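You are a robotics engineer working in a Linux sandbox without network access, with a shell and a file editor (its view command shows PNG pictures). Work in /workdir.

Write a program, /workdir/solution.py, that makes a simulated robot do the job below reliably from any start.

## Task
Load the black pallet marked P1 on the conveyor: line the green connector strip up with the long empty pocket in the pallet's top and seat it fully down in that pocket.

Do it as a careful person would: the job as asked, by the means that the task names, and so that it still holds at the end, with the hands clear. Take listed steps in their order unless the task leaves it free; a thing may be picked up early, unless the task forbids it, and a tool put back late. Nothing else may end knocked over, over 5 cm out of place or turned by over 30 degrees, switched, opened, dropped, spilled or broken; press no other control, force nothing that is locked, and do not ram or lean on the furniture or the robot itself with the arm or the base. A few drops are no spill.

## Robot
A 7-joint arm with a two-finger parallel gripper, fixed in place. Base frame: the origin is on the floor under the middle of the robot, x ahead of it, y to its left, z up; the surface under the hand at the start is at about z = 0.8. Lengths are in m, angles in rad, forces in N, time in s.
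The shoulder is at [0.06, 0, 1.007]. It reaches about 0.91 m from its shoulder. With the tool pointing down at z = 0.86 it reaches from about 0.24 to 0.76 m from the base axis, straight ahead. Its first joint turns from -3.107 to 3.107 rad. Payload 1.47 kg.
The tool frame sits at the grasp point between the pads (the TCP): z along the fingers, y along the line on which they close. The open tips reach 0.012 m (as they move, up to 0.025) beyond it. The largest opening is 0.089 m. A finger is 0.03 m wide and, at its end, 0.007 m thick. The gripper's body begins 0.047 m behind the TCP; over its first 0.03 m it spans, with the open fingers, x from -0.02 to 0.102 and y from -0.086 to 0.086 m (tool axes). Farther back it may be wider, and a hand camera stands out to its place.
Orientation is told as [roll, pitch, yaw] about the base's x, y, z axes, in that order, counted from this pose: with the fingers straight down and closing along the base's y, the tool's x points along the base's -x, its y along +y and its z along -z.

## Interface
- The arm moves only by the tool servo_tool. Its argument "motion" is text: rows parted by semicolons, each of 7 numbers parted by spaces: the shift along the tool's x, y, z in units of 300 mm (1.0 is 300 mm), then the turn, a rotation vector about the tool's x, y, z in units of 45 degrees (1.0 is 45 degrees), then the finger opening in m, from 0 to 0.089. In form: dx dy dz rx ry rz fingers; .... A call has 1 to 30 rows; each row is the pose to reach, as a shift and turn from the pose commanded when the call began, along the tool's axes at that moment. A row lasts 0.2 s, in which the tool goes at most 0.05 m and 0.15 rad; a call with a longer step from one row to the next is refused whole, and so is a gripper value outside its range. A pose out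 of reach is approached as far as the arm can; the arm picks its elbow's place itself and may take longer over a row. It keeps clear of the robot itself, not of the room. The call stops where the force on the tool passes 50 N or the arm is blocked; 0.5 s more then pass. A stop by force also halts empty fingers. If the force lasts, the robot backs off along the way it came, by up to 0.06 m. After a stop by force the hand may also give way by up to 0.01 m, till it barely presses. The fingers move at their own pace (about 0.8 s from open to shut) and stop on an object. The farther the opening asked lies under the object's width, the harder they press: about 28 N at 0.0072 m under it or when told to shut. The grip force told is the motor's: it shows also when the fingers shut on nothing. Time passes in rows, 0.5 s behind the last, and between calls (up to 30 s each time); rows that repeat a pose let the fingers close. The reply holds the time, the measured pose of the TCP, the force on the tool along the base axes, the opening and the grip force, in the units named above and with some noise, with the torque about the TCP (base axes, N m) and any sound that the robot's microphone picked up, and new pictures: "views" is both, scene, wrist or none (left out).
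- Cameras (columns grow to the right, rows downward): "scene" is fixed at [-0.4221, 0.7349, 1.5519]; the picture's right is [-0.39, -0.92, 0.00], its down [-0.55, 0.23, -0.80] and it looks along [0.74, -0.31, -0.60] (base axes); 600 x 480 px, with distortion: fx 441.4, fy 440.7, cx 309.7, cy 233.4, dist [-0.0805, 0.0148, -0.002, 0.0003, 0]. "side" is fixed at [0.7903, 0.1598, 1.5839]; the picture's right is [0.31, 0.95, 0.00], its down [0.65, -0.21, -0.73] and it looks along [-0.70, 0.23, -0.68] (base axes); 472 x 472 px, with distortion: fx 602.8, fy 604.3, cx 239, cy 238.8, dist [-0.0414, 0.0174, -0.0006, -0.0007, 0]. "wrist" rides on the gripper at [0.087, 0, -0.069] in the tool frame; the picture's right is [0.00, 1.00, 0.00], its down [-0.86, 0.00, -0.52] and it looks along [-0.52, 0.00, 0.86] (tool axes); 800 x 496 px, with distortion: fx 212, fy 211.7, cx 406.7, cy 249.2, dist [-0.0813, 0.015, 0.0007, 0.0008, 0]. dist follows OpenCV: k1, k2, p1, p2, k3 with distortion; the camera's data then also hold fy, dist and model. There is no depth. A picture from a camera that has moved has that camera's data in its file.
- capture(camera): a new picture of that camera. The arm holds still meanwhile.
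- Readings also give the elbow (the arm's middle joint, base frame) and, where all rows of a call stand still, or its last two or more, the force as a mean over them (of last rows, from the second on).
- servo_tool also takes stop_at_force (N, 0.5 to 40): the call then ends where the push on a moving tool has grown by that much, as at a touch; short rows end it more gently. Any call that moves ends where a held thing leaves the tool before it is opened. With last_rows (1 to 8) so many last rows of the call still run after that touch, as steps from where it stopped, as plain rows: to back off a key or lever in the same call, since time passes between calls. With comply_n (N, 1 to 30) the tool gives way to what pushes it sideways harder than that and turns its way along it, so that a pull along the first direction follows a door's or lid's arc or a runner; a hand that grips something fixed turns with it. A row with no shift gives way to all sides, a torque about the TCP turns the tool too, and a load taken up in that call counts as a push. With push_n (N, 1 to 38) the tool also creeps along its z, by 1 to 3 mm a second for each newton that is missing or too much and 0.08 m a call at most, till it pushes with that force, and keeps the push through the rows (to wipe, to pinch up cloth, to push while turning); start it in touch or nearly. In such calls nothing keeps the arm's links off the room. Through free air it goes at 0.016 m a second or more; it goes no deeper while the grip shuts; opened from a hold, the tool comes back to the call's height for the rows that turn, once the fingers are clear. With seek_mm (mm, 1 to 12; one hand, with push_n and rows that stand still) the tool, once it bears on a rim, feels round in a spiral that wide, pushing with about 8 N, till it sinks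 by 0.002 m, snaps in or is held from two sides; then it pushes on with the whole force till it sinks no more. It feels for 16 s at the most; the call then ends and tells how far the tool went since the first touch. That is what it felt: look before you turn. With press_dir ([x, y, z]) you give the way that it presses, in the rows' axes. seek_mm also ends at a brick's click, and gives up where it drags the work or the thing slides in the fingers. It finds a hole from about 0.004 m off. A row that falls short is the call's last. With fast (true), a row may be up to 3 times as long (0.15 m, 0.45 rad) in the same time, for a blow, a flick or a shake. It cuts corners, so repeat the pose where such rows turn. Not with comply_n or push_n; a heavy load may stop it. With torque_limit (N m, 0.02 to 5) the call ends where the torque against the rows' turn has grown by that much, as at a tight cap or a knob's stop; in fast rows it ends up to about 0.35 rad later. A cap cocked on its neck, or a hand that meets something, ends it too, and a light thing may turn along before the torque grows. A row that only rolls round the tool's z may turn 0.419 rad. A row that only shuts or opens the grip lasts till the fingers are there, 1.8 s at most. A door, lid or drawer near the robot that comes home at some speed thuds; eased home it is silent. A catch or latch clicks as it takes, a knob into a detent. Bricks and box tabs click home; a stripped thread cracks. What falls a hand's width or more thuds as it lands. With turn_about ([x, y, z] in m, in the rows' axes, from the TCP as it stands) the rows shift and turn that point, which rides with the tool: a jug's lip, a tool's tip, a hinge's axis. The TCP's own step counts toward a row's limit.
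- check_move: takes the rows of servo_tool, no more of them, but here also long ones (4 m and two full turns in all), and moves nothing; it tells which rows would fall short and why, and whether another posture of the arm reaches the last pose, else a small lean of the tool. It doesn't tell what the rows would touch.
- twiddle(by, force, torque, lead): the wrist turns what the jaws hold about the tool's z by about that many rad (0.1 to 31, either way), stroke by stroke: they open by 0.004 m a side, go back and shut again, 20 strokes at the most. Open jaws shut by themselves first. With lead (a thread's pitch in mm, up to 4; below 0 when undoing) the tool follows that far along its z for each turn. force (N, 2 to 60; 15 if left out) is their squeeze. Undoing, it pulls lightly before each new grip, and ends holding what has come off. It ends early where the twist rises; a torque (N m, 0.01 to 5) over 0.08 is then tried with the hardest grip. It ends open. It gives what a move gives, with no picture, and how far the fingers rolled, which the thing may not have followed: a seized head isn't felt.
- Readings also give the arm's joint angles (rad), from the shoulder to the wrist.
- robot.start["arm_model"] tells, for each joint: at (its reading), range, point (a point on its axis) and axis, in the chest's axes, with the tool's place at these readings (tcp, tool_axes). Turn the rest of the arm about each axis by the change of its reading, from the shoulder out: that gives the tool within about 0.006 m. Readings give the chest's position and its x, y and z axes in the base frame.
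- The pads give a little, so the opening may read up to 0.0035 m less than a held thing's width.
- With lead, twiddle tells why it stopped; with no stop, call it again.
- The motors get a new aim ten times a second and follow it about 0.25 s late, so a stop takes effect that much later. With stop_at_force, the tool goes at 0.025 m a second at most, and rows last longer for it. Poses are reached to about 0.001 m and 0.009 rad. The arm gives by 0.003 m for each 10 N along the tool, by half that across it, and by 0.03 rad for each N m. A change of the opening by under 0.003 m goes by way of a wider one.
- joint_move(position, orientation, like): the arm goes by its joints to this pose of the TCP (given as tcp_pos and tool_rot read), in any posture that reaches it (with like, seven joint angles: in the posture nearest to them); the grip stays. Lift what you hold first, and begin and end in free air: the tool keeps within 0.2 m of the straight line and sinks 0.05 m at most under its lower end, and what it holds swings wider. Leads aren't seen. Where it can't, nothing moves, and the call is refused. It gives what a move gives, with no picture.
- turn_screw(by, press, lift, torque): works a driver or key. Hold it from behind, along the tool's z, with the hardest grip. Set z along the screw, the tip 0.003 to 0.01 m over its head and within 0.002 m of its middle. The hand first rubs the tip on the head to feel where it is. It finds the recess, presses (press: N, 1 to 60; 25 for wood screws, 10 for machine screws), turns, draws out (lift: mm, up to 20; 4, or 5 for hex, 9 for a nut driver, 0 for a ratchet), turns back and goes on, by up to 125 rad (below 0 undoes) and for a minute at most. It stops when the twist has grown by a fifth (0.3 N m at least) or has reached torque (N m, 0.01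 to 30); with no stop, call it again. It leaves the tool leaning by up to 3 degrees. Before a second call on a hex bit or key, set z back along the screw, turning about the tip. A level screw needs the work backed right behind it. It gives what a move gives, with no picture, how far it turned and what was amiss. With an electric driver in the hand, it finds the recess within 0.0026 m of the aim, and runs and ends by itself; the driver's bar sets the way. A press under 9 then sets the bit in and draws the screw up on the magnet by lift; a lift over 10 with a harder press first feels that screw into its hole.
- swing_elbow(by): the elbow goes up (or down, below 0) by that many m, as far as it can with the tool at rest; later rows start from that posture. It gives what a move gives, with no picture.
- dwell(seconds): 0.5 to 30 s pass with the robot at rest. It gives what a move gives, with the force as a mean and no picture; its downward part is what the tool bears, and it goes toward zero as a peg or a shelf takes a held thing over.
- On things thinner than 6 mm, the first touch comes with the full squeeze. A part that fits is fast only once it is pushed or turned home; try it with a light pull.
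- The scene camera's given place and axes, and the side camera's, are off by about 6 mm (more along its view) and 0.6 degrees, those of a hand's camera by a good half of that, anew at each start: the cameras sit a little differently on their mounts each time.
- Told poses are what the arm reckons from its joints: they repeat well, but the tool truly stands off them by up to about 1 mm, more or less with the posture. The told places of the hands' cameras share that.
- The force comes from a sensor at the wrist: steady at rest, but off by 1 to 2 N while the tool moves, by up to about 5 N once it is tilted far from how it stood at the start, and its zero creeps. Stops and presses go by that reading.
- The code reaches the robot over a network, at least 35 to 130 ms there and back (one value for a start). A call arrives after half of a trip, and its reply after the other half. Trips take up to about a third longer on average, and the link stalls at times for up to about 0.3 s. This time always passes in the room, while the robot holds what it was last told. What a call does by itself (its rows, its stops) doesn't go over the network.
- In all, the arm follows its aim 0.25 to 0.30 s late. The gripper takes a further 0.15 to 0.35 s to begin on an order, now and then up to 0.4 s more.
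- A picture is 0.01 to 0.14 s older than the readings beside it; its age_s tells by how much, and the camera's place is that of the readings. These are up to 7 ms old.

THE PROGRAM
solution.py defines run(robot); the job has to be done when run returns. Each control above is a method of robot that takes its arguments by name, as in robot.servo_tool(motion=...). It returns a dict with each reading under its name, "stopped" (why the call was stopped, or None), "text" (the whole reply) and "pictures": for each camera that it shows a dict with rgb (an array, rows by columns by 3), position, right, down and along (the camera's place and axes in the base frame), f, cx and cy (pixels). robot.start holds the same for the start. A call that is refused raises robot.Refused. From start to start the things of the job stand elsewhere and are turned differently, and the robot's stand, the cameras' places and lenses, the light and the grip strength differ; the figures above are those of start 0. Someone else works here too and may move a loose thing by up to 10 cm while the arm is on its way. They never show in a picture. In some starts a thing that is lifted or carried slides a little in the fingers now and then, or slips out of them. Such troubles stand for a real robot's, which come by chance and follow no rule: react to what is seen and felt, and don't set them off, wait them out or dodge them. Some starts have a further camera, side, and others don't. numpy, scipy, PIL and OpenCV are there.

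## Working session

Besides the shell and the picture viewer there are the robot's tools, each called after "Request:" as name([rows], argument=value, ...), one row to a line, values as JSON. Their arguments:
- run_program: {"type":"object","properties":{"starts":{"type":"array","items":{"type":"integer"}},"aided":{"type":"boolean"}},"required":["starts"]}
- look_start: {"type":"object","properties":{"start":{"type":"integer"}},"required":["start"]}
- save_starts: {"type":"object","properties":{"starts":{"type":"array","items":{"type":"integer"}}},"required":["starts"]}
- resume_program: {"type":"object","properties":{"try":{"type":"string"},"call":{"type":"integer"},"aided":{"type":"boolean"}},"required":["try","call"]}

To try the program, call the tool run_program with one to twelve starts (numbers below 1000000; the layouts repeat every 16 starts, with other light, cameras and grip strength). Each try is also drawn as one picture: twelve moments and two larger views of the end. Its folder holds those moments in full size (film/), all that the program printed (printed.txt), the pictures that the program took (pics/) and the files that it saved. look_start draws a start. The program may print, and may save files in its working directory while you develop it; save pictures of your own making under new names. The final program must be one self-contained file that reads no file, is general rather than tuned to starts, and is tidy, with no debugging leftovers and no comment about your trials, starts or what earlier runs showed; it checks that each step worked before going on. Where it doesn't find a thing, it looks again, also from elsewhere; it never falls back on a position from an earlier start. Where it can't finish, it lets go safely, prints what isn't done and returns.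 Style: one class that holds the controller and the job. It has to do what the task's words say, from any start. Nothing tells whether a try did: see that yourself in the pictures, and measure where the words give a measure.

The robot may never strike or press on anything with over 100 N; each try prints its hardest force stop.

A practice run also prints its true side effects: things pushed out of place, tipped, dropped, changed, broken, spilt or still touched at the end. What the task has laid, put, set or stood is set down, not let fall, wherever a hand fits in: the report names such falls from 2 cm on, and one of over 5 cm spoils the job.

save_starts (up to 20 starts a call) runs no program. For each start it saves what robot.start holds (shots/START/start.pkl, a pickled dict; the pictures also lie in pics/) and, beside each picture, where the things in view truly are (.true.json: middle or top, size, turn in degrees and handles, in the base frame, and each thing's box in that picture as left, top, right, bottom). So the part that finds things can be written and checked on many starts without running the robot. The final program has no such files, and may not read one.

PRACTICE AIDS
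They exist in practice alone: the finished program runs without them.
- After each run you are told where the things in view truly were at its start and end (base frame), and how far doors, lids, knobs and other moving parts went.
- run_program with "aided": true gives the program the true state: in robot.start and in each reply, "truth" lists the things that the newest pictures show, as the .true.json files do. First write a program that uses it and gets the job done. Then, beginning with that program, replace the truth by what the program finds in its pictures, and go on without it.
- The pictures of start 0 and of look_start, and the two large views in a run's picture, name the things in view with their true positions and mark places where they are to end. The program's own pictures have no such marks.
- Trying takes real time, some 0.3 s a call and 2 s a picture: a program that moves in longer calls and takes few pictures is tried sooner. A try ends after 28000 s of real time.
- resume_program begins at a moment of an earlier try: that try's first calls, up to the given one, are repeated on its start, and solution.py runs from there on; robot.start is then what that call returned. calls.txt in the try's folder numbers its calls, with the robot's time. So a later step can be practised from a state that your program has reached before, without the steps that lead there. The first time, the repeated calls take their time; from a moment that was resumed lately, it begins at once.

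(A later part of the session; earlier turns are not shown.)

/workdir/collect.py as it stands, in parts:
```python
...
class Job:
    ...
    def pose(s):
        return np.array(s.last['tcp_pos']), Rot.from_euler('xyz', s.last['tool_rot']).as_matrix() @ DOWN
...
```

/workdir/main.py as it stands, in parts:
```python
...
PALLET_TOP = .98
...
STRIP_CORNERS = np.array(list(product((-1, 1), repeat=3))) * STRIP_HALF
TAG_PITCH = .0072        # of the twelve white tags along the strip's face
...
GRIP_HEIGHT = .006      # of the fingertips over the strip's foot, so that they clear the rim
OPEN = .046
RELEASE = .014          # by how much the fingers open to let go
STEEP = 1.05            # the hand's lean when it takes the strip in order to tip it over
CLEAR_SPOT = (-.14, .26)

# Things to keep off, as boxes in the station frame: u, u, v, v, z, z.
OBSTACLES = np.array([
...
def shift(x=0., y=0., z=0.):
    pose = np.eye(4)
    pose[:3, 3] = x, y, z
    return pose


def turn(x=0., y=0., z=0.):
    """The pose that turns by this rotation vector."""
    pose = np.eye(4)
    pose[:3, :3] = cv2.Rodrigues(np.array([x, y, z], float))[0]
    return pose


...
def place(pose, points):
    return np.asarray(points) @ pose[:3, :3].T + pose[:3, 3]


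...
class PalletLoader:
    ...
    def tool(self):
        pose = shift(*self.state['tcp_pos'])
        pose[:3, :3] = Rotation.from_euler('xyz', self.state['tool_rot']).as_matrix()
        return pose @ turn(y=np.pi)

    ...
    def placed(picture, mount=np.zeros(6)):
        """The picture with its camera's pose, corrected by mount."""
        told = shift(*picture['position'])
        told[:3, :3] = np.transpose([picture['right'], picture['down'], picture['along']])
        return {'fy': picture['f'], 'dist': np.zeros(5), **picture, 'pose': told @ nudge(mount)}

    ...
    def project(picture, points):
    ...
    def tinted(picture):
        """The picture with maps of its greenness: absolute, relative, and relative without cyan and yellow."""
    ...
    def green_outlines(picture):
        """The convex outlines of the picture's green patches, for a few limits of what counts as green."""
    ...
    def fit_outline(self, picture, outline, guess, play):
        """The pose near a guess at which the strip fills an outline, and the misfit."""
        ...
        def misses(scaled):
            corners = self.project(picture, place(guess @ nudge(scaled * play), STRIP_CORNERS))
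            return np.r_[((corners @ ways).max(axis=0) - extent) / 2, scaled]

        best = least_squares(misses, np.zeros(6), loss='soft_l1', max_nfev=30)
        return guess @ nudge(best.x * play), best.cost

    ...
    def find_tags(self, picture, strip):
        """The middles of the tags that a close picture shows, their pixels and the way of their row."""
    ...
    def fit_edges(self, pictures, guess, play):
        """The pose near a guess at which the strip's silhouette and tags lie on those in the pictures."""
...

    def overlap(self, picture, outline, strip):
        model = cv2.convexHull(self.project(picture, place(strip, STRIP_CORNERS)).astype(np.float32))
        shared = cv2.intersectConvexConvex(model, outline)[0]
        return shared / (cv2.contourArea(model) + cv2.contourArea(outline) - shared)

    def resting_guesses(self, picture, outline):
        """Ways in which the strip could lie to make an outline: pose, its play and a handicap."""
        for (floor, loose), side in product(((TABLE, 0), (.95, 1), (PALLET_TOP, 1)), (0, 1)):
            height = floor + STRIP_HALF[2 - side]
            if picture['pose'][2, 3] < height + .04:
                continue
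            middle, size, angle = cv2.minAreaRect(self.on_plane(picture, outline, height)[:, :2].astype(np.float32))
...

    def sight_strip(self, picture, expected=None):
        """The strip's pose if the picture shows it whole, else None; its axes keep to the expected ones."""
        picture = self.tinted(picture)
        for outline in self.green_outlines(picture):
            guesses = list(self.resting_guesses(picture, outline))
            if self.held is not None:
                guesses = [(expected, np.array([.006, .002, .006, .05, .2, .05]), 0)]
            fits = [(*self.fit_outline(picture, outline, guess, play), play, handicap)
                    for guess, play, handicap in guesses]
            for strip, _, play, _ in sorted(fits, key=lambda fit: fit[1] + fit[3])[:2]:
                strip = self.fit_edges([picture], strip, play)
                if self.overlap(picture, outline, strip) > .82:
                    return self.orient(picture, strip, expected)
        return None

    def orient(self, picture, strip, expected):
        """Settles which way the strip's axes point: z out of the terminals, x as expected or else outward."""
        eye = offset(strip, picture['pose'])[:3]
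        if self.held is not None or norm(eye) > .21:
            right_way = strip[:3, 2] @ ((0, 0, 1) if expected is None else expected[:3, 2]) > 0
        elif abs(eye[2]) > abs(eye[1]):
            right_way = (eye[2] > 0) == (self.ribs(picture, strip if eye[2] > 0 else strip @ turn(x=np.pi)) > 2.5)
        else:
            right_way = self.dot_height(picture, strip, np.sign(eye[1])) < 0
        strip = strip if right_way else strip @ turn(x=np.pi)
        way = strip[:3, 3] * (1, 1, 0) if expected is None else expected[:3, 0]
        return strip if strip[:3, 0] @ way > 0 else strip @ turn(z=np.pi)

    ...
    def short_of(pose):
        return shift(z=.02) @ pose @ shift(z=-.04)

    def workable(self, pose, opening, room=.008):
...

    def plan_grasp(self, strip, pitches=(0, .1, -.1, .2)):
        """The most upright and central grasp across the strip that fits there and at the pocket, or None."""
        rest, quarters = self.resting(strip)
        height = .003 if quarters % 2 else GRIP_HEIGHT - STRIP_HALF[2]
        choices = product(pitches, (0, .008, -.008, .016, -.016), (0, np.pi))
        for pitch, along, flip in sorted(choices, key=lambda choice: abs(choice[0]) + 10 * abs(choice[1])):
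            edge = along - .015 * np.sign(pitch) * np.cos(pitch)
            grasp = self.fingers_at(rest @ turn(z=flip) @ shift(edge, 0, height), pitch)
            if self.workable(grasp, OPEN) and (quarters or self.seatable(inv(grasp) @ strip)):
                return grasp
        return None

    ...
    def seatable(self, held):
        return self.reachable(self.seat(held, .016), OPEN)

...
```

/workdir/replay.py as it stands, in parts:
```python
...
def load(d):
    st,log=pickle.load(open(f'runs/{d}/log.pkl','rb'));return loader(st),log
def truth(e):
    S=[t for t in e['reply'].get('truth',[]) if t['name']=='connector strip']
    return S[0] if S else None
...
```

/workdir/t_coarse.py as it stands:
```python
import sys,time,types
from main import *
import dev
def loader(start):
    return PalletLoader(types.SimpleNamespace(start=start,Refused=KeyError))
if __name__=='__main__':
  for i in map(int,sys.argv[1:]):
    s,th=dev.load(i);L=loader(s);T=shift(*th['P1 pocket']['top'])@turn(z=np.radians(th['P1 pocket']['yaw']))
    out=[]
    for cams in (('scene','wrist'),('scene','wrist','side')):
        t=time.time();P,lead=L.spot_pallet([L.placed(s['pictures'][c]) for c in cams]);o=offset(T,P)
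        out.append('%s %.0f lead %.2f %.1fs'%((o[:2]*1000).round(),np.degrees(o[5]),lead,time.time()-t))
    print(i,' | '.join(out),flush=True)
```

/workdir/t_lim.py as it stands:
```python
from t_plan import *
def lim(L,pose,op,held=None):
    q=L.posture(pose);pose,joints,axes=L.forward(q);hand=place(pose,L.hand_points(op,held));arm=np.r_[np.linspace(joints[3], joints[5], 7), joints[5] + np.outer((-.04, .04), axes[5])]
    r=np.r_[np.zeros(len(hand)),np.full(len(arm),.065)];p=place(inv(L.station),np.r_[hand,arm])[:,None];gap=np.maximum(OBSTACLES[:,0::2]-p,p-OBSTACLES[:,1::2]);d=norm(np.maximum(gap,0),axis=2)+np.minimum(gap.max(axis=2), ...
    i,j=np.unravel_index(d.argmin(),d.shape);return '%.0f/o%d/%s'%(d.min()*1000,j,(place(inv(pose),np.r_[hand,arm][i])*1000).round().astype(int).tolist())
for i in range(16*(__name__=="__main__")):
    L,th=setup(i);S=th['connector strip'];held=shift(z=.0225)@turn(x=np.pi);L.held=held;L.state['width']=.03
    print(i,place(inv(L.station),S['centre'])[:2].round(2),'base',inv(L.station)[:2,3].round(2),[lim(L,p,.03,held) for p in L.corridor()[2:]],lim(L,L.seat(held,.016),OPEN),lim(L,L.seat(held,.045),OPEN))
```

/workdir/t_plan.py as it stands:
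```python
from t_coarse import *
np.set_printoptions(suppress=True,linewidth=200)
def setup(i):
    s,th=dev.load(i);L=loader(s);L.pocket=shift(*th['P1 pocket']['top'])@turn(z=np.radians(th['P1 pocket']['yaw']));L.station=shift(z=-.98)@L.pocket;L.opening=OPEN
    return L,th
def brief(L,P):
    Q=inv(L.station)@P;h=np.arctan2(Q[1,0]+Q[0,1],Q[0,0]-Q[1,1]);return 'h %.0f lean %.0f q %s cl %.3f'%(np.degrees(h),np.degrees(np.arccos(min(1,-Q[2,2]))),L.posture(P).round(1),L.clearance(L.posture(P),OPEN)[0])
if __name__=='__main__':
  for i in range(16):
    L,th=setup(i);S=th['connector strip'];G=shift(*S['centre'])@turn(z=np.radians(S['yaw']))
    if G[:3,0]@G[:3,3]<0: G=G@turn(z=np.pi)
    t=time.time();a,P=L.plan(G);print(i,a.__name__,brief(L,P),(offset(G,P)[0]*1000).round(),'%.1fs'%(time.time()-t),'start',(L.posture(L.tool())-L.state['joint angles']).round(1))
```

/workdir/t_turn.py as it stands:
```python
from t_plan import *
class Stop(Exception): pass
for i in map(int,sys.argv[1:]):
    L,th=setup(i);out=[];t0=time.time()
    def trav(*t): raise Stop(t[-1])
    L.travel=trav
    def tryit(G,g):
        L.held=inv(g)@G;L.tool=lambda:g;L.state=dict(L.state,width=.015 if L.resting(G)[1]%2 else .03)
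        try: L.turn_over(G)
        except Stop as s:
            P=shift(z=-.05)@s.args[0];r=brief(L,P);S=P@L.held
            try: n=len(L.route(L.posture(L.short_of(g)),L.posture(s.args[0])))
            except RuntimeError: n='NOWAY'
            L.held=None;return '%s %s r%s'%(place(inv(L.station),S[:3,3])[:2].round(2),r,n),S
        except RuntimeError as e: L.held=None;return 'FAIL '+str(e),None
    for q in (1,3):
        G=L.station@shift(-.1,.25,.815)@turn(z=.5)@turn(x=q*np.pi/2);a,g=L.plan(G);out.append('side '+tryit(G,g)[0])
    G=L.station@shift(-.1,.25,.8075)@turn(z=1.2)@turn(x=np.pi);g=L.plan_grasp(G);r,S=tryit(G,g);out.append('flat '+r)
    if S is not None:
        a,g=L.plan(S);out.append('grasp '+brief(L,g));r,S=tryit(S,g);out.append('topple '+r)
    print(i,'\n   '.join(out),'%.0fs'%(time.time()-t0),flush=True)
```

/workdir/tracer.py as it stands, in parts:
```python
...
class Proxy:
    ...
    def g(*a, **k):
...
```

```bash
cd /workdir && mkdir -p set && python3 - <<'E'
import pickle,collections
out=pickle.load(open('set.pkl','rb'));g=collections.defaultdict(list)
for e in out: g[e['d']].append(e)
for d,v in g.items(): pickle.dump(v,open(f'set/{d}.pkl','wb'))
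print(len(g))
E
rm -f set.pkl
cat > mkset.py <<'E'
from replay import *
import os
for f in sorted(glob.glob('runs/0*/log.pkl')):
    d=f.split('/')[1]
    if d<'007' or os.path.exists(f'set/{d}.pkl'): continue
    L,log=load(d);out=[]
    for k,e in enumerate(log,1):
        if e['kind']!='capture' or 'find_pallet' in e['stack'] or e['pocket'] is None: continue
        st={a:b for a,b in e['state'].items() if a not in('pictures','text','truth')}
        out.append(dict(d=d,k=k,pic=e['reply']['pictures']['wrist'],state=st,mount=e['mount'],pocket=e['pocket'],held=e['held'],S=truth(e),stack=e['stack']))
    pickle.dump(out,open(f'set/{d}.pkl','wb'))
E
cat > bench.py <<'E'
"""sight_strip on every logged picture with truth; prints the bad ones"""
import os;os.environ['OMP_NUM_THREADS']=os.environ['OPENBLAS_NUM_THREADS']='1'
from replay import *
import multiprocessing as mp
cv2.setNumThreads(1)
S0=pickle.load(open('shots/0/start.pkl','rb'))
def prep(e):
    L=loader(S0);L.state=e['state'];L.mount=e['mount'];L.pocket=e['pocket'];L.held=e['held'];L.station=shift(z=-L.pocket[2,3])@L.pocket
    pic=L.placed(e['pic'],L.mount);S=e['S'];G=None
    if S is not None:
        G=shift(*S['centre'])@turn(z=np.radians(S['yaw']))
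        if (pic['pose'][:3,3]-G[:3,3])@G[:3,0]<0: G=G@turn(z=np.pi)
    return L,pic,G
def one(f):
    res=[]
    for e in pickle.load(open(f,'rb')):
        L,pic,G=prep(e);S=e['S'];t=time.process_time()
        E=L.sight_strip(pic,None if L.held is None else L.tool()@L.held);t=time.process_time()-t
        key=('held ' if L.held is not None else '')+'/'.join(e['stack'])
        r=dict(d=e['d'],k=e['k'],key=key,t=t,E=E,S=S,G=G)
        if G is not None:
            px=L.project(pic,place(G,STRIP_CORNERS));r['whole']=bool(((px>0)&(px<(800,496))).all());r['dist']=norm(G[:3,3]-pic['pose'][:3,3])
            if E is not None:
                d=E[:3,3]-G[:3,3];r['pos']=np.r_[d@G[:3,:3]]*1000
                r['yaw']=(np.degrees(np.arctan2(E[1,0],E[0,0]))-S['yaw']+90)%180-90;r['tilt']=np.degrees(np.arccos(np.clip(E[2,2],-1,1)))
        res.append(r)
    return res
if __name__=='__main__':
    files=sorted(f for p in (sys.argv[2:] or ['']) for f in glob.glob(f'set/*{p}*.pkl'))
    with mp.Pool(2) as p: R=sum(p.map(one,files,1),[])
    pickle.dump(R,open(f'bench_{sys.argv[1]}.pkl','wb'))
    n=0
    for r in R:
        if r['S'] is None:
            if r['E'] is not None: print(r['d'],r['k'],r['key'],'GHOST',r['E'][:3,3].round(2))
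            continue
        if r['E'] is None:
            if r['key']!='find_strip' or r['dist']<.3: print(r['d'],r['k'],r['key'],'none','%.2f'%r['dist'],r['whole'],r['S']['tilt']);n+=1
            continue
        far=r['dist']>.21;dt=abs(r['tilt']-r['S']['tilt']);dt=min(dt,abs(180-r['tilt']-r['S']['tilt'])) if far else dt
        lim=r['dist']*60 if far else 2.5
        if abs(r['pos']).max()>lim or abs(r['yaw'])>(10 if far else 3) or dt>(10 if far else 4):
            print(r['d'],r['k'],r['key'],'%.2f'%r['dist'],r['pos'].round(1),'yaw %.1f tilt %.0f/%s'%(r['yaw'],r['tilt'],r['S']['tilt']));n+=1
    print(n,'bad of',len(R),'mean time %.2f max %.2f'%(np.mean([r['t'] for r in R]),max(r['t'] for r in R)))
E
time python3 bench.py old | cut -c1-120
```

```text
27
007_start33 45 find_strip 0.17 [0.8 0.9 3. ] yaw 0.3 tilt 2/0
007_start33 85 find_strip 0.17 [0.5 1.2 3.1] yaw 0.2 tilt 2/0
007_start34 56 find_strip 0.17 [2.4 0.3 3.8] yaw -0.3 tilt 1/0
007_start34 58 seated 0.14 [1.7 0.5 3.1] yaw -0.1 tilt 1/0
007_start34 62 seated 0.14 [0.9 0.4 2.5] yaw -0.0 tilt 0/0
007_start47 31 held  0.14 [ 0.1 -0.5 -3.5] yaw 0.4 tilt 3/0
008_start36 21 fetch/pick 0.16 [-3.2 -0.3 -0.4] yaw 0.0 tilt 0/0
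008_start37 37 find_strip 0.17 [1.5 1.7 2.7] yaw -0.6 tilt 1/0
008_start38 46 find_strip 0.24 [4.6 2.2 0.5] yaw 4.3 tilt 18/180
008_start38 47 find_strip 0.24 [3.9 2.3 0.5] yaw 3.7 tilt 19/180
008_start38 48 find_strip 0.24 [5.8 2.6 1. ] yaw 4.3 tilt 19/180
008_start38 49 find_strip 0.24 [5.5 2.5 0.8] yaw 3.9 tilt 18/180
008_start38 50 find_strip 0.24 [4.6 2.5 0.6] yaw 4.3 tilt 19/180
008_start38 51 find_strip 0.24 [4.  2.4 0.6] yaw 4.1 tilt 19/180
008_start38 52 find_strip 0.24 [3.9 2.3 0.4] yaw 4.0 tilt 19/180
008_start38 53 find_strip 0.24 [6.2 2.5 1.1] yaw 4.2 tilt 19/180
008_start38 54 find_strip 0.24 [4.2 2.2 0.5] yaw 4.2 tilt 19/180
008_start38 55 find_strip 0.24 [4.4 2.3 0.6] yaw 4.0 tilt 19/180
008_start38 56 find_strip 0.24 [5.5 2.4 0.9] yaw 4.4 tilt 19/180
008_start38 57 find_strip 0.24 [5.5 2.6 0.9] yaw 4.1 tilt 19/180
008_start38 58 find_strip 0.24 [4.1 2.4 0.5] yaw 4.0 tilt 19/180
008_start38 59 find_strip 0.24 [5.4 2.6 0.8] yaw 4.2 tilt 19/180
008_start38 60 find_strip 0.24 [4.9 2.4 0.8] yaw 4.4 tilt 19/180
008_start38 61 find_strip 0.24 [3.8 2.2 0.4] yaw 4.2 tilt 19/180
008_start38 62 find_strip 0.24 [3.5 2.3 0.3] yaw 3.9 tilt 19/180
008_start38 63 find_strip 0.24 [4.1 2.3 0.5] yaw 4.4 tilt 19/180
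008_start38 64 find_strip 0.24 [5.5 2.4 0.9] yaw 4.3 tilt 19/180
008_start38 65 find_strip 0.24 [5.9 2.5 1. ] yaw 4.0 tilt 19/180
008_start38 66 find_strip 0.24 [4.9 2.3 0.7] yaw 4.4 tilt 19/180
008_start38 67 find_strip 0.24 [4.6 2.4 0.7] yaw 4.0 tilt 19/180
008_start39 19 fetch/pick 0.13 [-0.5 -1.  -3.4] yaw -0.6 tilt 0/0
008_start39 29 held  0.18 [-0.3  0.6 34.8] yaw -0.7 tilt 5/17
008_start41 39 find_strip 0.16 [-0.  -1.3  2.6] yaw 0.6 tilt 1/0
008_start42 47 find_strip 0.16 [0.1 0.2 3. ] yaw -0.2 tilt 1/0
008_start47 57 held  0.13 [-0.3  0.5 -2.8] yaw 0.6 tilt 90/90
008_start47 74 held  0.13 [-0.7 -0.  -2.8] yaw 0.1 tilt 89/90
008_start47 90 held  0.13 [ 0.2 -0.1 -0.8] yaw 0.8 tilt 0/180
008_start47 92 held carry 0.13 [ 0.6 -0.  -0.2] yaw 0.7 tilt 0/180
008_start47 95 held insert 0.13 [ 0.3  0.5 -1.1] yaw -0.1 tilt 1/180
008_start47 97 held insert 0.13 [-0.3  0.6 -1.1] yaw 0.4 tilt 0/180
008_start47 99 held insert 0.13 [-0.2  0.  -0.9] yaw 0.4 tilt 0/180
008_start47 101 held insert 0.13 [ 0.1  0.2 -0.6] yaw 0.3 tilt 0/180
009_start48 36 fetch/pick none 0.16 True 180
009_start48 38 find_strip 0.20 [ 6.4 -0.4  0.6] yaw -8.5 tilt 163/180
009_start48 56 find_strip GHOST [0.16 0.47 0.81]
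009_start48 58 fetch GHOST [0.16 0.47 0.81]
009_start48 61 fetch/pick GHOST [0.16 0.47 0.81]
009_start48 72 find_strip 0.13 [-2.5 -0.2 -0.1] yaw -0.1 tilt 1/0
009_start48 153 find_strip 0.13 [-2.5 -0.2 -0.3] yaw -0.4 tilt 1/0
009_start50 43 find_strip GHOST [ 0.53 -0.05  0.81]
009_start50 45 fetch GHOST [ 0.53 -0.05  0.81]
009_start50 48 fetch/pick GHOST [ 0.53 -0.05  0.81]
009_start50 54  none 0.09 False 180
009_start50 56 find_strip none 0.09 False 180
009_start50 84 held  0.14 [ 1.8  2.9 -9.1] yaw 3.1 tilt 157/180
009_start50 120 held  0.14 [  1.8   2.6 -11.3] yaw 2.5 tilt 158/179
009_start50 153 held  0.14 [-0.3  1.   0.7] yaw 0.0 tilt 171/177
009_start61 20 fetch/pick 0.10 [ 0.1 -1.6 -4.1] yaw 0.1 tilt 0/0
009_start61 170 held  0.13 [ 0.1 -0.3 -0.5] yaw -0.3 tilt 179/0
010_start48 147 held  0.14 [ 2.9 -0.6 -3. ] yaw -4.0 tilt 149/0
010_start48 148 held  0.14 [ 2.7 -1.1 -3.5] yaw -4.2 tilt 148/0
010_start48 167 held  0.14 [ 2.9 -1.  -3.8] yaw -4.6 tilt 147/0
010_start48 168 held  0.14 [ 3.8 -1.4 -3.3] yaw -4.8 tilt 147/0
010_start48 186 held  0.14 [ 2.9 -1.4 -3.6] yaw -5.3 tilt 148/0
010_start48 187 held  0.14 [ 3.8 -1.4 -3.7] yaw -4.5 tilt 148/0
010_start48 188 held  0.14 [ 3.6 -1.7 -4.7] yaw -4.4 tilt 149/0
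010_start49 49 fetch 0.19 [ 1.6 -0.8  3.1] yaw -0.1 tilt 1/3
010_start49 100 fetch 0.19 [ 0.5 -0.7  3.1] yaw -0.3 tilt 1/0
010_start49 143 fetch 0.19 [ 0.8 -1.2  3. ] yaw -0.2 tilt 2/0
010_start49 164 held  0.13 [-2.7 -0.7 -1.8] yaw 0.1 tilt 90/90
010_start49 191 find_strip 0.15 [ 1.7 -0.8  2.8] yaw -0.1 tilt 1/0
010_start49 200 fetch 0.19 [ 0.7 -0.6  2.7] yaw -0.0 tilt 1/0
010_start49 216 find_strip 0.19 [ 0.6 -0.5  3.6] yaw 0.1 tilt 3/10
010_start49 218 seated 0.14 [ 0.6 -0.6  1.6] yaw 0.1 tilt 5/10
010_start49 224 fetch 0.18 [ 1.  -0.5  3.4] yaw 0.2 tilt 5/10
010_start50 93 fetch 0.18 [0.4 1.4 3.1] yaw 0.4 tilt 1/0
010_start50 147 fetch 0.18 [0.8 1.4 3.1] yaw 0.1 tilt 2/0
010_start50 201 fetch 0.18 [0.1 0.7 2.5] yaw -0.1 tilt 1/0
010_start52 145 fetch/pick 0.14 [ 3.5  0.6 -1.1] yaw 2.3 tilt 13/0
010_start55 70 fetch 0.18 [-0.6  0.   2.6] yaw 0.2 tilt 1/0
010_start55 120 fetch 0.18 [-0.4  0.   2.5] yaw -0.1 tilt 2/0
010_start55 165 fetch 0.18 [-0.9  0.5  2.6] yaw 0.1 tilt 1/0
010_start57 27  0.21 [-2.8 -3.7 -0. ] yaw 0.3 tilt 0/0
010_start57 130  0.16 [ 1.5 -1.   1.2] yaw 0.3 tilt 6/10
010_start63 105 fetch 0.18 [1.9 0.1 2.9] yaw -0.3 tilt 2/0
010_start63 147 fetch 0.18 [1.4 0.8 2.5] yaw -0.5 tilt 1/0
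010_start63 170 held  0.13 [ 0.   1.  -0.7] yaw -0.7 tilt 180/0
010_start63 187 held  0.15 [-0.9 -0.9 -0. ] yaw -0.0 tilt 171/9
010_start63 281 fetch 0.18 [1.5 0.7 2.5] yaw -0.5 tilt 1/0
83 bad of 1228 mean time 0.09 max 0.58
real	1m0.218s
user	1m43.970s
sys	0m8.110s
```

```bash
cd /workdir && python3 - <<'E'
s=open('main.py').read()
def rep(a,b):
    global s
    assert s.count(a)==1,(s.count(a),a)
    s=s.replace(a,b)
rep("""            return np.r_[((corners @ ways).max(axis=0) - extent) / 2, scaled]

        best = least_squares(misses, np.zeros(6), loss='soft_l1', max_nfev=30)
""","""            miss = ((corners @ ways).max(axis=0) - extent) / 2
            return np.r_[miss / np.sqrt(1 + abs(miss) / 2), scaled]

        best = least_squares(misses, np.zeros(6), max_nfev=30)
""")
rep("""    def overlap(self, picture, outline, strip):
        model = cv2.convexHull(self.project(picture, place(strip, STRIP_CORNERS)).astype(np.float32))
        shared = cv2.intersectConvexConvex(model, outline)[0]
        return shared / (cv2.contourArea(model) + cv2.contourArea(outline) - shared)
""","""    def overlap(self, picture, outline, strip):
        model = cv2.convexHull(self.project(picture, place(strip, STRIP_CORNERS)).astype(np.float32))
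        shared = cv2.intersectConvexConvex(model, outline)[0]
        return shared / (cv2.contourArea(model) + cv2.contourArea(outline) - shared)

    def tag_miss(self, picture, strip):
        \"\"\"By what share of their pitch the tags are off a pose on average; 0 where they do not show.\"\"\"
        points, pixels, _ = self.find_tags(picture, strip)
        here, ahead = (self.project(picture, place(strip, points + (x, 0, 0))) for x in (0, TAG_PITCH))
        return np.mean(norm(pixels - here, axis=1) / norm(ahead - here, axis=1)) if len(points) > 15 else 0.
""")
open('main.py','w').write(s)
E
sed -i "s/        res.append(r)/        if E is not None: tp=L.tinted(pic);r['tag']=L.tag_miss(tp,E);r['iou']=max(L.overlap(tp,o,E) for o in L.green_outlines(tp))\n        res.append(r)/; s/,r\['S'\]\['tilt'\]));n+=1\$/,r['S']['tilt']),'iou %.2f tag %.2f'%(r['iou'],r['tag']));n+=1/" bench.py; sed -i 's/else 2.5$/else 3.6/' bench.py; python3 bench.py q | grep -v -e GHOST -e 008_start38| cut -c1-120; python3 - <<'E'
import pickle,numpy as np
R=pickle.load(open('/workdir/bench_q.pkl','rb'))
t=np.array([r['tag'] for r in R if 'tag' in r]);print(np.percentile(t,[10,50,90,99,100]).round(3))
for r in R:
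    if r.get('tag',0)>.11: print(r['d'],r['k'],r['key'],'%.2f %.2f'%(r['tag'],r['iou']),r.get('dist',0).__round__(2),r['S'] and r['S']['tilt'],r.get('pos',np.zeros(3)).round(1))
E
```

```text
007_start34 56 find_strip 0.17 [2.4 0.3 3.8] yaw -0.3 tilt 1/0 iou 0.93 tag 0.03
008_start39 29 held  0.18 [-0.2  0.7 34.8] yaw -0.7 tilt 5/17 iou 0.97 tag 0.02
008_start47 90 held  0.13 [ 0.2 -0.1 -0.8] yaw 0.8 tilt 0/180 iou 0.98 tag 0.03
008_start47 92 held carry 0.13 [ 0.6 -0.  -0.2] yaw 0.7 tilt 0/180 iou 0.97 tag 0.03
008_start47 95 held insert 0.13 [ 0.3  0.5 -1.1] yaw -0.1 tilt 1/180 iou 0.97 tag 0.03
008_start47 97 held insert 0.13 [-0.3  0.6 -1.1] yaw 0.4 tilt 0/180 iou 0.97 tag 0.03
008_start47 99 held insert 0.13 [-0.2  0.  -0.9] yaw 0.4 tilt 0/180 iou 0.97 tag 0.03
008_start47 101 held insert 0.13 [ 0.1  0.2 -0.6] yaw 0.3 tilt 0/180 iou 0.94 tag 0.03
009_start48 36 fetch/pick none 0.16 True 180
009_start48 38 find_strip none 0.20 True 180
009_start50 54  none 0.09 False 180
009_start50 56 find_strip none 0.09 False 180
009_start50 84 held  0.14 [-1.   1.5 -2.5] yaw 1.0 tilt 174/180 iou 0.87 tag 0.12
009_start61 20 fetch/pick 0.10 [-6.9  0.4 -0.8] yaw 0.1 tilt 0/0 iou 0.89 tag 0.02
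009_start61 170 held  0.13 [ 0.1 -0.3 -0.5] yaw -0.3 tilt 179/0 iou 0.93 tag 0.02
010_start48 147 held  0.14 [-0.1  0.3  0.2] yaw 0.7 tilt 179/0 iou 0.89 tag 0.02
010_start48 148 held  0.14 [ 2.8 -1.  -3.3] yaw -4.2 tilt 148/0 iou 0.89 tag 0.18
010_start48 167 held  0.14 [ 0.1  0.4 -0.1] yaw 0.4 tilt 178/0 iou 0.87 tag 0.02
010_start48 168 held  0.14 [ 3.9 -1.3 -2.8] yaw -4.8 tilt 147/0 iou 0.88 tag 0.19
010_start48 186 held  0.14 [-0.  -0.  -0.1] yaw -0.5 tilt 177/0 iou 0.86 tag 0.02
010_start48 187 held  0.14 [ 3.7 -1.6 -4.2] yaw -4.4 tilt 148/0 iou 0.90 tag 0.17
010_start48 188 held  0.14 [ 3.9 -2.1 -3.2] yaw -4.4 tilt 147/0 iou 0.88 tag 0.18
010_start49 216 find_strip 0.19 [ 0.6 -0.5  3.5] yaw 0.1 tilt 3/10 iou 0.93 tag 0.02
010_start49 218 seated 0.14 [ 0.6 -0.6  1.6] yaw 0.1 tilt 5/10 iou 0.95 tag 0.01
010_start49 224 fetch 0.18 [ 1.  -0.5  3.3] yaw 0.2 tilt 5/10 iou 0.94 tag 0.02
010_start51 119 find_strip 0.17 [1.7 0.3 2.3] yaw -0.4 tilt 4/9 iou 0.95 tag 0.02
010_start55 181 find_strip 0.18 [-0.2 -0.6  1.8] yaw 0.6 tilt 4/10 iou 0.95 tag 0.02
010_start57 27  0.21 [-2.7 -3.8  0.2] yaw 0.4 tilt 0/0 iou 0.92 tag 0.04
010_start57 130  0.16 [ 1.5 -1.   1.1] yaw 0.3 tilt 6/10 iou 0.95 tag 0.01
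010_start63 170 held  0.13 [ 0.   1.  -0.7] yaw -0.7 tilt 180/0 iou 0.97 tag 0.02
010_start63 187 held  0.15 [-0.9 -0.9 -0. ] yaw -0.0 tilt 171/9 iou 0.94 tag 0.02
53 bad of 1228 mean time 0.10 max 0.86
[0.009 0.019 0.032 0.083 0.255]
007_start47 31 held  0.18 0.97 0.14 0 [ 0.1 -0.6 -3.5]
009_start50 84 held  0.12 0.87 0.14 180 [-1.   1.5 -2.5]
010_start48 53 fetch/pick 0.14 0.97 0.13 0 [ 0.1  0.2 -0. ]
010_start48 56 held  0.12 0.95 0.13 0 [-1.1  1.3 -1.1]
010_start48 148 held  0.18 0.89 0.14 0 [ 2.8 -1.  -3.3]
010_start48 168 held  0.19 0.88 0.14 0 [ 3.9 -1.3 -2.8]
010_start48 187 held  0.17 0.90 0.14 0 [ 3.7 -1.6 -4.2]
010_start48 188 held  0.18 0.88 0.14 0 [ 3.9 -2.1 -3.2]
010_start50 157  0.25 0.94 0.3 0 [0.4 0.3 0.4]
```

```bash
cd /workdir && python3 - <<'E'
s=open('main.py').read()
a=s.index("    def sight_strip(self");b=s.index("    def orient(self")
s=s[:a]+'''    def candidates(self, picture, expected):
        """Poses of the strip that fill a green outline, each with that outline, the likeliest first."""
        for outline in self.green_outlines(picture):
            if self.held is None:
                guesses = self.resting_guesses(picture, outline)
            else:
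                guesses = [(expected, np.array([.006, .001, .006, .03, .2, .03]), 0)]
            fits = [(*self.fit_outline(picture, outline, guess, play), play, handicap)
                    for guess, play, handicap in guesses]
            for strip, _, play, _ in sorted(fits, key=lambda fit: fit[1] + fit[3])[:2]:
                yield self.fit_edges([picture], strip, play), outline

    def sight_strip(self, picture, expected=None):
        """The strip's pose if the picture shows it whole, else None; its axes keep to the expected ones."""
        picture = self.tinted(picture)
        best, record = None, 0.
        for strip, outline in self.candidates(picture, expected):
            overlap = self.overlap(picture, outline, strip)
            score = overlap - self.tag_miss(picture, strip)
            if overlap > .82 and score > record + .02:
                best, record = strip, score
            if record > .89:
                break
        return None if best is None else self.orient(picture, best, expected)

'''+s[b:]
open('main.py','w').write(s)
E
python3 bench.py r | grep -v -e GHOST -e 008_start38| cut -c1-120;python3 show.py 009_start48:36 010_start48:53 009_start61:20
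```

```text
007_start34 56 find_strip 0.17 [2.4 0.3 3.8] yaw -0.3 tilt 1/0 iou 0.93 tag 0.03
008_start39 29 held  0.18 [-0.3  0.9 34.7] yaw -0.8 tilt 3/17 iou 0.97 tag 0.02
008_start47 90 held  0.13 [ 0.2 -0.2 -0.8] yaw 0.8 tilt 0/180 iou 0.98 tag 0.03
008_start47 92 held carry 0.13 [ 0.6 -0.  -0.2] yaw 0.7 tilt 0/180 iou 0.97 tag 0.03
008_start47 95 held insert 0.13 [ 0.3  0.5 -1.1] yaw -0.1 tilt 1/180 iou 0.97 tag 0.03
008_start47 97 held insert 0.13 [-0.3  0.6 -1.1] yaw 0.4 tilt 0/180 iou 0.97 tag 0.03
008_start47 99 held insert 0.13 [-0.2  0.  -0.9] yaw 0.4 tilt 0/180 iou 0.97 tag 0.03
008_start47 101 held insert 0.13 [ 0.1  0.2 -0.6] yaw 0.3 tilt 0/180 iou 0.94 tag 0.03
009_start48 36 fetch/pick none 0.16 True 180
009_start48 38 find_strip none 0.20 True 180
009_start50 54  none 0.09 False 180
009_start50 56 find_strip none 0.09 False 180
009_start61 20 fetch/pick 0.10 [-6.9  0.4 -0.8] yaw 0.1 tilt 0/0 iou 0.89 tag 0.02
009_start61 170 held  0.13 [ 0.1 -0.3 -0.5] yaw -0.3 tilt 179/0 iou 0.93 tag 0.02
010_start48 147 held  0.14 [-0.2  0.3 -0.1] yaw 0.5 tilt 179/0 iou 0.90 tag 0.02
010_start48 148 held  0.14 [ 2.9 -0.7 -2.8] yaw -4.2 tilt 148/0 iou 0.89 tag 0.18
010_start48 167 held  0.14 [ 0.1  0.5 -0.2] yaw 0.3 tilt 179/0 iou 0.87 tag 0.02
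010_start48 168 held  0.14 [ 3.7 -1.1 -3.8] yaw -4.8 tilt 148/0 iou 0.87 tag 0.18
010_start48 186 held  0.14 [-0.   0.1 -0.3] yaw -0.7 tilt 179/0 iou 0.87 tag 0.02
010_start48 187 held  0.14 [ 3.7 -1.5 -4. ] yaw -4.6 tilt 148/0 iou 0.89 tag 0.17
010_start48 188 held  0.14 [ 3.5 -1.8 -5.4] yaw -4.2 tilt 149/0 iou 0.86 tag 0.18
010_start49 216 find_strip 0.19 [ 0.5 -0.5  3.2] yaw 0.1 tilt 3/10 iou 0.93 tag 0.02
010_start49 218 seated 0.14 [ 0.6 -0.6  1.6] yaw 0.1 tilt 5/10 iou 0.95 tag 0.01
010_start49 224 fetch 0.18 [ 0.9 -0.5  3.1] yaw 0.2 tilt 5/10 iou 0.94 tag 0.02
010_start51 119 find_strip 0.17 [1.7 0.3 2.3] yaw -0.4 tilt 4/9 iou 0.95 tag 0.02
010_start55 181 find_strip 0.18 [-0.2 -0.6  1.8] yaw 0.6 tilt 4/10 iou 0.95 tag 0.02
010_start57 27  0.21 [-2.7 -3.8  0.2] yaw 0.4 tilt 0/0 iou 0.92 tag 0.04
010_start57 130  0.16 [ 1.5 -1.   1.1] yaw 0.3 tilt 6/10 iou 0.95 tag 0.01
010_start63 170 held  0.13 [ 0.1  1.  -0.7] yaw -0.7 tilt 180/0 iou 0.97 tag 0.02
010_start63 187 held  0.15 [-0.9 -0.9 -0. ] yaw -0.0 tilt 171/9 iou 0.94 tag 0.02
52 bad of 1228 mean time 0.11 max 0.89
```

View /workdir/pics/show.png

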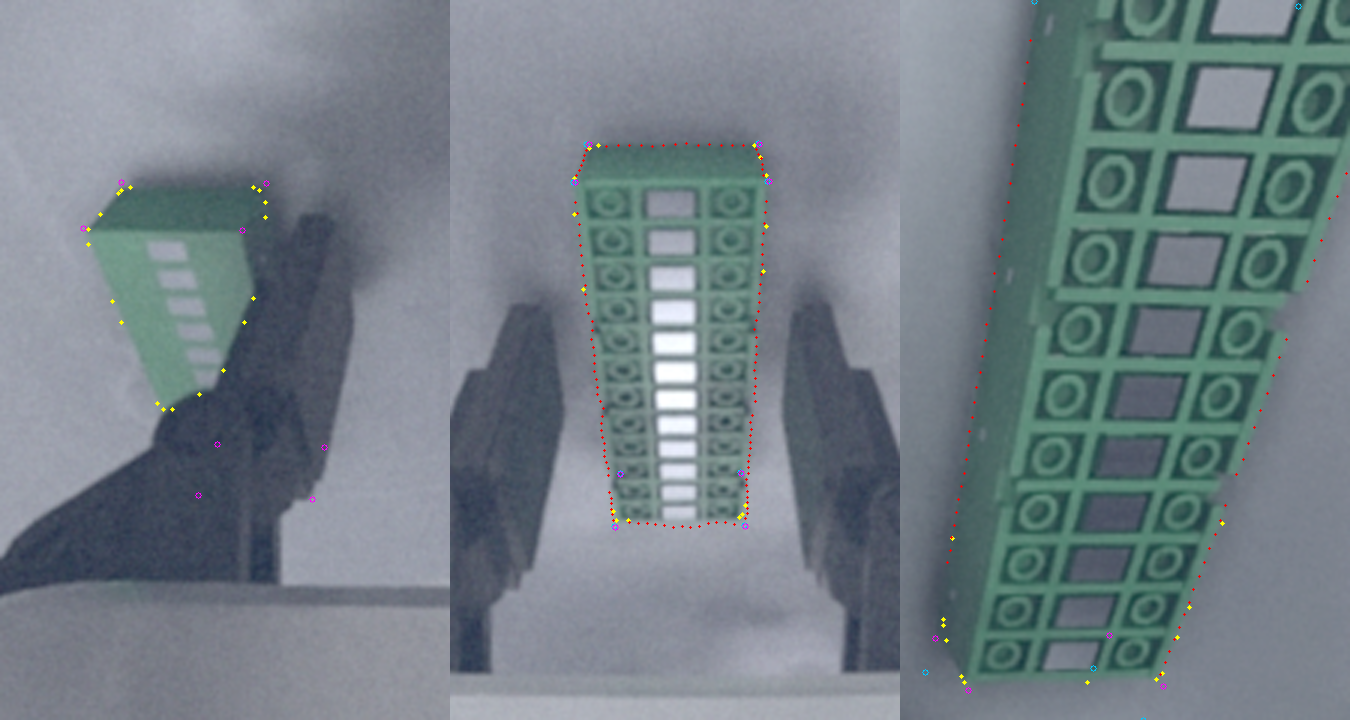

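```bash
cd /workdir && python3 - <<'E'
s=open('main.py').read()
def rep(a,b):
    global s
    assert s.count(a)==1,(s.count(a),a)
    s=s.replace(a,b)
rep("""                guesses = [(expected, np.array([.006, .001, .006, .03, .2, .03]), 0)]
""","""                play = np.array([.006, .001, .006, .03, .2, .03])
                guesses = [(expected @ turn(y=tilt), play, 10 * abs(tilt)) for tilt in (0, .45, -.45)]
""")
open('main.py','w').write(s)
E
python3 bench.py s | grep -v -e GHOST -e 008_start38 -e 008_start47 | grep -e held -e bad | cut -c1-120
cat > t_seat.py <<'E'
from t_lim import *
for i in (0,2,3,13):
  L,th=setup(i)
  for along in (0,.008,.012,.016,.02):
    print(i,along,' '.join(''.join('y' if L.seatable(shift(along,0,.0225+dz)@turn(y=np.radians(t))@turn(x=np.pi)) else '.' for t in range(-25,26,5)) for dz in (-.003,0,.004,.008)))
E
python3 t_seat.py
```

```text
008_start39 29 held  0.18 [-0.3  0.9 34.7] yaw -0.8 tilt 3/17 iou 0.97 tag 0.02
009_start61 170 held  0.13 [ 0.1 -0.3 -0.5] yaw -0.3 tilt 179/0 iou 0.93 tag 0.02
010_start48 147 held  0.14 [-0.2  0.3 -0.1] yaw 0.5 tilt 179/0 iou 0.90 tag 0.02
010_start48 148 held  0.14 [ 2.9 -0.7 -2.8] yaw -4.2 tilt 148/0 iou 0.89 tag 0.18
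010_start48 167 held  0.14 [ 0.1  0.5 -0.2] yaw 0.3 tilt 179/0 iou 0.87 tag 0.02
010_start48 168 held  0.14 [ 3.7 -1.1 -3.8] yaw -4.8 tilt 148/0 iou 0.87 tag 0.18
010_start48 186 held  0.14 [-0.   0.1 -0.3] yaw -0.7 tilt 179/0 iou 0.87 tag 0.02
010_start48 187 held  0.14 [ 3.7 -1.5 -4. ] yaw -4.6 tilt 148/0 iou 0.89 tag 0.17
010_start48 188 held  0.14 [ 3.5 -1.8 -5.4] yaw -4.2 tilt 149/0 iou 0.86 tag 0.18
010_start63 170 held  0.13 [ 0.1  1.  -0.7] yaw -0.7 tilt 180/0 iou 0.97 tag 0.02
010_start63 187 held  0.15 [-0.9 -0.9 -0. ] yaw -0.0 tilt 171/9 iou 0.94 tag 0.02
52 bad of 1228 mean time 0.13 max 1.29
0 0 yyyyyyy.... yy.yyyy.... yy.yyyy.... yy..y.y....
0 0.008 yyyyyyy.... yyyyyyy.... yyyyyyy.... yyy.y.y....
0 0.012 yyyyyyy.... yyyyyyy.... yyyyyyy.... yyyyyyy....
0 0.016 yyyyyyy.... yyyyyyy.... yyyyyyy.... yyyyyyy....
0 0.02 yyyyyyy.... yyyyyyy.... yyyyyyy.... yyyyyyy....
2 0 yyyyyyy.... yy.yyyy.... yy.yyy..... yy..y......
2 0.008 yyyyyyy.... yyyyyyy.... yyyyyyy.... yyy.yyy....
2 0.012 yyyyyyy.... yyyyyyy.... yyyyyyy.... yyyyyyy....
2 0.016 yyyyyyy.... yyyyyyy.... yyyyyyy.... yyyyyyy....
2 0.02 yyyyyyy.... yyyyyyy.... yyyyyyy.... yyyyyyy....
3 0 yyyyyy..... yy.yyy..... yy.yyy..... yy..y......
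3 0.008 yyyyyy..... yyyyyy..... yyyyyy..... yyy.y......
3 0.012 yyyyyy..... yyyyyy..... yyyyyy..... yyyyyy.....
3 0.016 yyyyyyy.... yyyyyyy.... yyyyyy..... yyyyyy.....
3 0.02 yyyyyyy.... yyyyyyy.... yyyyyyy.... yyyyyy.....
13 0 yyyyyyy.... yy.yyyy.... yy.yyyy.... yy..y.y....
13 0.008 yyyyyyy.... yyyyyyy.... yyyyyyy.... yyy.y.y....
13 0.012 yyyyyyy.... yyyyyyy.... yyyyyyy.... yyyyyyy....
13 0.016 yyyyyyy.... yyyyyyy.... yyyyyyy.... yyyyyyy....
13 0.02 yyyyyyy.... yyyyyyy.... yyyyyyy.... yyyyyyy....
```

```bash
cd /workdir && python3 - <<'E'
s=open('main.py').read()
def rep(a,b):
    global s
    assert s.count(a)==1,(s.count(a),a)
    s=s.replace(a,b)
rep("""                play = np.array([.006, .001, .006, .03, .2, .03])
                guesses = [(expected @ turn(y=tilt), play, 10 * abs(tilt)) for tilt in (0, .45, -.45)]
""","""                guesses = [(expected, PLAY_IN_GRIP, 0)]
""")
rep("""                yield self.fit_edges([picture], strip, play), outline
""","""                yield self.fit_edges([picture], strip, play), outline
            if self.held is not None:
                yield self.fit_edges([picture], expected, PLAY_IN_GRIP), outline
""")
rep("CLEAR_SPOT = (-.14, .26)\n","CLEAR_SPOT = (-.14, .26)\nPLAY_IN_GRIP = np.array([.006, .001, .006, .03, .2, .03])   # how far the strip may shift and turn in the fingers\n")
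rep("""        return shift(z=.02) @ pose @ shift(z=-.04)
""","""        \"\"\"The pose from which the hand comes; over the pallet there is less room for it.\"\"\"
        return shift(z=.02) @ pose @ shift(z=-.04 if pose[2, 3] < PALLET_TOP else -.015)
""")
rep("pitches=(0, .1, -.1, .2)):","pitches=(0, .1, -.1, .2, .35)):")
rep('''The most upright and central grasp across the strip that fits there and at the pocket, or None.''','''The most upright grasp across the strip that fits there and at the pocket, or None.''')
rep("""        choices = product(pitches, (0, .008, -.008, .016, -.016), (0, np.pi))
        for pitch, along, flip in sorted(choices, key=lambda choice: abs(choice[0]) + 10 * abs(choice[1])):
""","""        choices = product(pitches, GRIP_ALONG + np.array([0, -.008, .008, .016, .024]), (0, np.pi))
        for pitch, along, flip in sorted(choices, key=lambda c: abs(c[0]) + 10 * abs(c[1] - GRIP_ALONG)):
""")
rep("OPEN = .046\n","GRIP_ALONG = -.012      # from the strip's middle, so that the hand camera clears the inspection camera\nOPEN = .046\n")
open('main.py','w').write(s)
E
cat > t_pmap.py <<'E'
from t_lim import *
i=int(sys.argv[1]);L,th=setup(i)
for v in (.06,.045,.02,0,-.02,-.04):
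    print('%6.3f'%v,' '.join(''.join('y' if L.plan_grasp(L.station@shift(u,v,.99)@turn(z=np.radians(y))) is not None else '.' for y in range(-90,90,30)) for u in (-.04,-.01,.02,.04)),flush=True)
E
(python3 t_pmap.py 3 > /tmp/a.txt & python3 t_pmap.py 0 > /tmp/b.txt; wait); cat /tmp/a.txt; echo; cat /tmp/b.txt
```

```text
 0.060 yyyyyy yyyyyy .yyyyy ......
 0.045 yyyyyy yyyyyy .yyyyy ......
 0.020 yyyyyy yyyyyy .yyyyy ......
 0.000 yyyyyy yyyyyy .yyyyy ......
-0.020 yyyyyy yyyyyy .yyyyy ......
-0.040 yyyyyy yyyyyy .yyyyy .y....

 0.060 yyyyyy yyyyyy yyyyyy ......
 0.045 yyyyyy yyyyyy yyyyyy ......
 0.020 yyyyyy yyyyyy yyyyyy ......
 0.000 yyyyyy yyyyyy yyyyyy ......
-0.020 yyyyyy yyyyyy yyyyyy ......
-0.040 yyyyyy yyyyyy yyyyyy yy....
```

```bash
cd /workdir && python3 - <<'E'
s=open('main.py').read()
def rep(a,b):
    global s
    assert s.count(a)==1,(s.count(a),a)
    s=s.replace(a,b)
rep("np.array([0, -.008, .008, .016, .024])","np.array([0, -.008, .008, -.018, .016, .024])")
open('main.py','w').write(s)
E
(python3 t_turn.py 0 2 3 13 9 > /tmp/a.txt & python3 t_plan.py > /tmp/b.txt; wait); grep -v '^.. *side' /tmp/a.txt | sed 's/  */ /g' | cut -c1-100; sed 's/  */ /g; s/start.*//' /tmp/b.txt; python3 bench.py s | grep -v -e GHOST -e 008_start38 -e 008_start47 | grep -e held -e bad | cut -c1-120; cat main.py tracer.py > solution.py
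```

```text
 flat [-0.14 0.26] h -30 lean 0 q [1.4 0.2 0. 2.2 0. 0.7 1.1] cl 0.088 r1
 grasp h -30 lean 60 q [ 1.8 0.3 0. 2.3 -1.3 1.1 2.6] cl 0.148
 topple [-0.14 0.26] h 90 lean 46 q [ 1.7 0.7 0. 1.4 -0.5 1.7 -0.6] cl 0.169 r1 2s
 flat [-0.08 0.26] h 90 lean 0 q [-0.2 0.2 0. 2.3 -0. 0.7 -1.8] cl 0.109 r1
 grasp h -90 lean 60 q [ 0.3 0.4 0. 2.1 -1. 1.3 2.6] cl 0.109
 topple [-0.14 0.26] h -150 lean 46 q [-0.5 -0.3 0. 2.8 1.4 0.7 0.9] cl 0.055 r3 3s
 flat [-0.14 0.26] h -30 lean 0 q [ 1.4 0.6 0. 1.6 -0. 1. 1.2] cl 0.087 r1
 grasp h -30 lean 60 q [ 1.8 0.7 0. 1.7 -1.3 1.1 2.3] cl 0.148
 topple [-0.14 0.26] h 120 lean 46 q [ 1.7 0.9 0. 1.1 -0.7 1.5 -1. ] cl 0.168 r1 2s
 flat [-0.14 0.26] h -30 lean 0 q [0.9 0.3 0. 2.1 0. 0.7 1.4] cl 0.083 r1
 grasp h -30 lean 60 q [ 1.3 0.5 0. 2. -1.1 1.3 2.5] cl 0.148
 topple [-0.14 0.26] h 120 lean 46 q [ 1.2 0.6 0. 1.6 -0.6 1.5 -0.7] cl 0.169 r1 2s
 flat [-0.14 0.26] h -60 lean 0 q [1.3 0.2 0. 2.3 0. 0.7 1.6] cl 0.085 r1
 grasp h -60 lean 60 q [ 1.7 0.5 0. 2. -0.9 1.4 2.6] cl 0.173
 topple [-0.14 0.26] h 60 lean 46 q [ 1.5 0.8 0. 1.2 -0.3 1.9 -0.4] cl 0.084 r1 2s
0 pick h 72 lean 0 q [ 1.6 0.8 0. 1.4 -0. 1. -0.5] cl 0.117 -12.0 0.0s 
1 slide h 35 lean 17 q [ 1.4 1. 0. 1. -0. 0.9 0.1] cl 0.010 -0.0 0.8s 
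2 slide h 140 lean 0 q [ 0.1 0.5 0. 1.8 -0. 0.9 -2.4] cl 0.009 -18.0 0.3s 
3 pick h -58 lean 0 q [ 1.4 0.6 0. 1.5 -0. 1. 1.7] cl 0.084 -12.0 0.0s 
4 pick h 41 lean 0 q [1.6 0.5 0. 1.8 0. 0.9 0.1] cl 0.145 -12.0 0.0s 
5 pick h 48 lean 0 q [0.9 0.2 0. 2.2 0. 0.7 0.1] cl 0.119 -12.0 0.0s 
6 pick h 91 lean 0 q [ 1.4 0.7 0. 1.4 0. 1. -1. ] cl 0.046 -12.0 0.0s 
7 pick h -50 lean 0 q [ 1.4 0.3 0. 2.1 -0. 0.8 1.5] cl 0.167 -12.0 0.0s 
8 pick h 97 lean 0 q [ 1.4 0.5 0. 1.8 0. 0.9 -1. ] cl 0.083 -12.0 0.0s 
9 pick h 66 lean 0 q [ 1.3 0. 0. 2.5 -0. 0.7 -0.6] cl 0.080 -12.0 0.0s 
10 pick h 93 lean 20 q [ 1.6 1.2 0. 0.7 0.3 1.1 -1. ] cl 0.106 -38.0 0.5s 
11 slide h 101 lean 17 q [ 1.6 1.1 0. 0.8 0.3 1.1 -1.1] cl 0.052 6.0 0.7s 
12 pick h -24 lean 0 q [ 1.6 0.6 0. 1.7 -0. 0.9 1.2] cl 0.097 -12.0 0.0s 
13 pick h 156 lean 0 q [ 0.7 0.8 0. 1.2 -0. 1.1 -2. ] cl 0.014 -4.0 0.0s 
14 pick h 83 lean 0 q [ 1.1 0.5 0. 1.7 -0. 0.9 -1.1] cl 0.048 -12.0 0.0s 
15 pick h -97 lean 20 q [ 1.5 0.4 0. 1.9 -0.3 1.1 2.5] cl 0.008 28.0 0.2s 
008_start39 29 held  0.18 [-0.3  0.9 34.7] yaw -0.8 tilt 3/17 iou 0.97 tag 0.02
009_start61 170 held  0.13 [ 0.1 -0.3 -0.5] yaw -0.3 tilt 179/0 iou 0.93 tag 0.02
010_start48 147 held  0.14 [-0.2  0.3 -0.1] yaw 0.5 tilt 179/0 iou 0.90 tag 0.02
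010_start48 148 held  0.14 [ 2.9 -0.7 -2.8] yaw -4.2 tilt 148/0 iou 0.89 tag 0.18
010_start48 167 held  0.14 [ 0.1  0.5 -0.2] yaw 0.3 tilt 179/0 iou 0.87 tag 0.02
010_start48 168 held  0.14 [ 3.7 -1.1 -3.8] yaw -4.8 tilt 148/0 iou 0.87 tag 0.18
010_start48 186 held  0.14 [-0.   0.1 -0.3] yaw -0.7 tilt 179/0 iou 0.87 tag 0.02
010_start48 187 held  0.14 [ 3.7 -1.5 -4. ] yaw -4.6 tilt 148/0 iou 0.89 tag 0.17
010_start48 188 held  0.14 [ 3.5 -1.8 -5.4] yaw -4.2 tilt 149/0 iou 0.86 tag 0.18
010_start63 170 held  0.13 [ 0.1  1.  -0.7] yaw -0.7 tilt 180/0 iou 0.97 tag 0.02
010_start63 187 held  0.15 [-0.9 -0.9 -0. ] yaw -0.0 tilt 171/9 iou 0.94 tag 0.02
52 bad of 1228 mean time 0.13 max 1.26
```

```bash
cd /workdir && python3 - <<'E'
s=open('main.py').read()
def rep(a,b):
    global s
    assert s.count(a)==1,(s.count(a),a)
    s=s.replace(a,b)
rep("""        choices = product(pitches, GRIP_ALONG + np.array([0, -.008, .008, -.018, .016, .024]), (0, np.pi))
""","""        alongs = GRIP_ALONG + np.array([0, -.008, .008, .016, .024] + [-.018] * int(strip[2, 3] > PALLET_TOP))
        choices = product(pitches, alongs, (0, np.pi))
""")
open('main.py','w').write(s)
E
python3 t_plan.py | sed 's/  */ /g; s/start.*//' | grep -e '^1[015]' -e '^[12] '; cat main.py tracer.py > solution.py
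```

```text
1 slide h 35 lean 17 q [ 1.4 1. 0. 1. -0. 0.9 0.1] cl 0.010 -0.0 0.6s 
2 slide h 140 lean 0 q [ 0.1 0.5 0. 1.8 -0. 0.9 -2.4] cl 0.009 -18.0 0.2s 
10 slide h 93 lean 34 q [ 1.6 1.1 0. 0.8 0.6 0.9 -1.2] cl 0.107 -1.0 0.6s 
11 slide h 101 lean 17 q [ 1.6 1.1 0. 0.8 0.3 1.1 -1.1] cl 0.052 6.0 0.4s 
15 pick h -97 lean 20 q [ 1.5 0.4 0. 1.9 -0.3 1.1 2.5] cl 0.008 28.0 0.1s 
```

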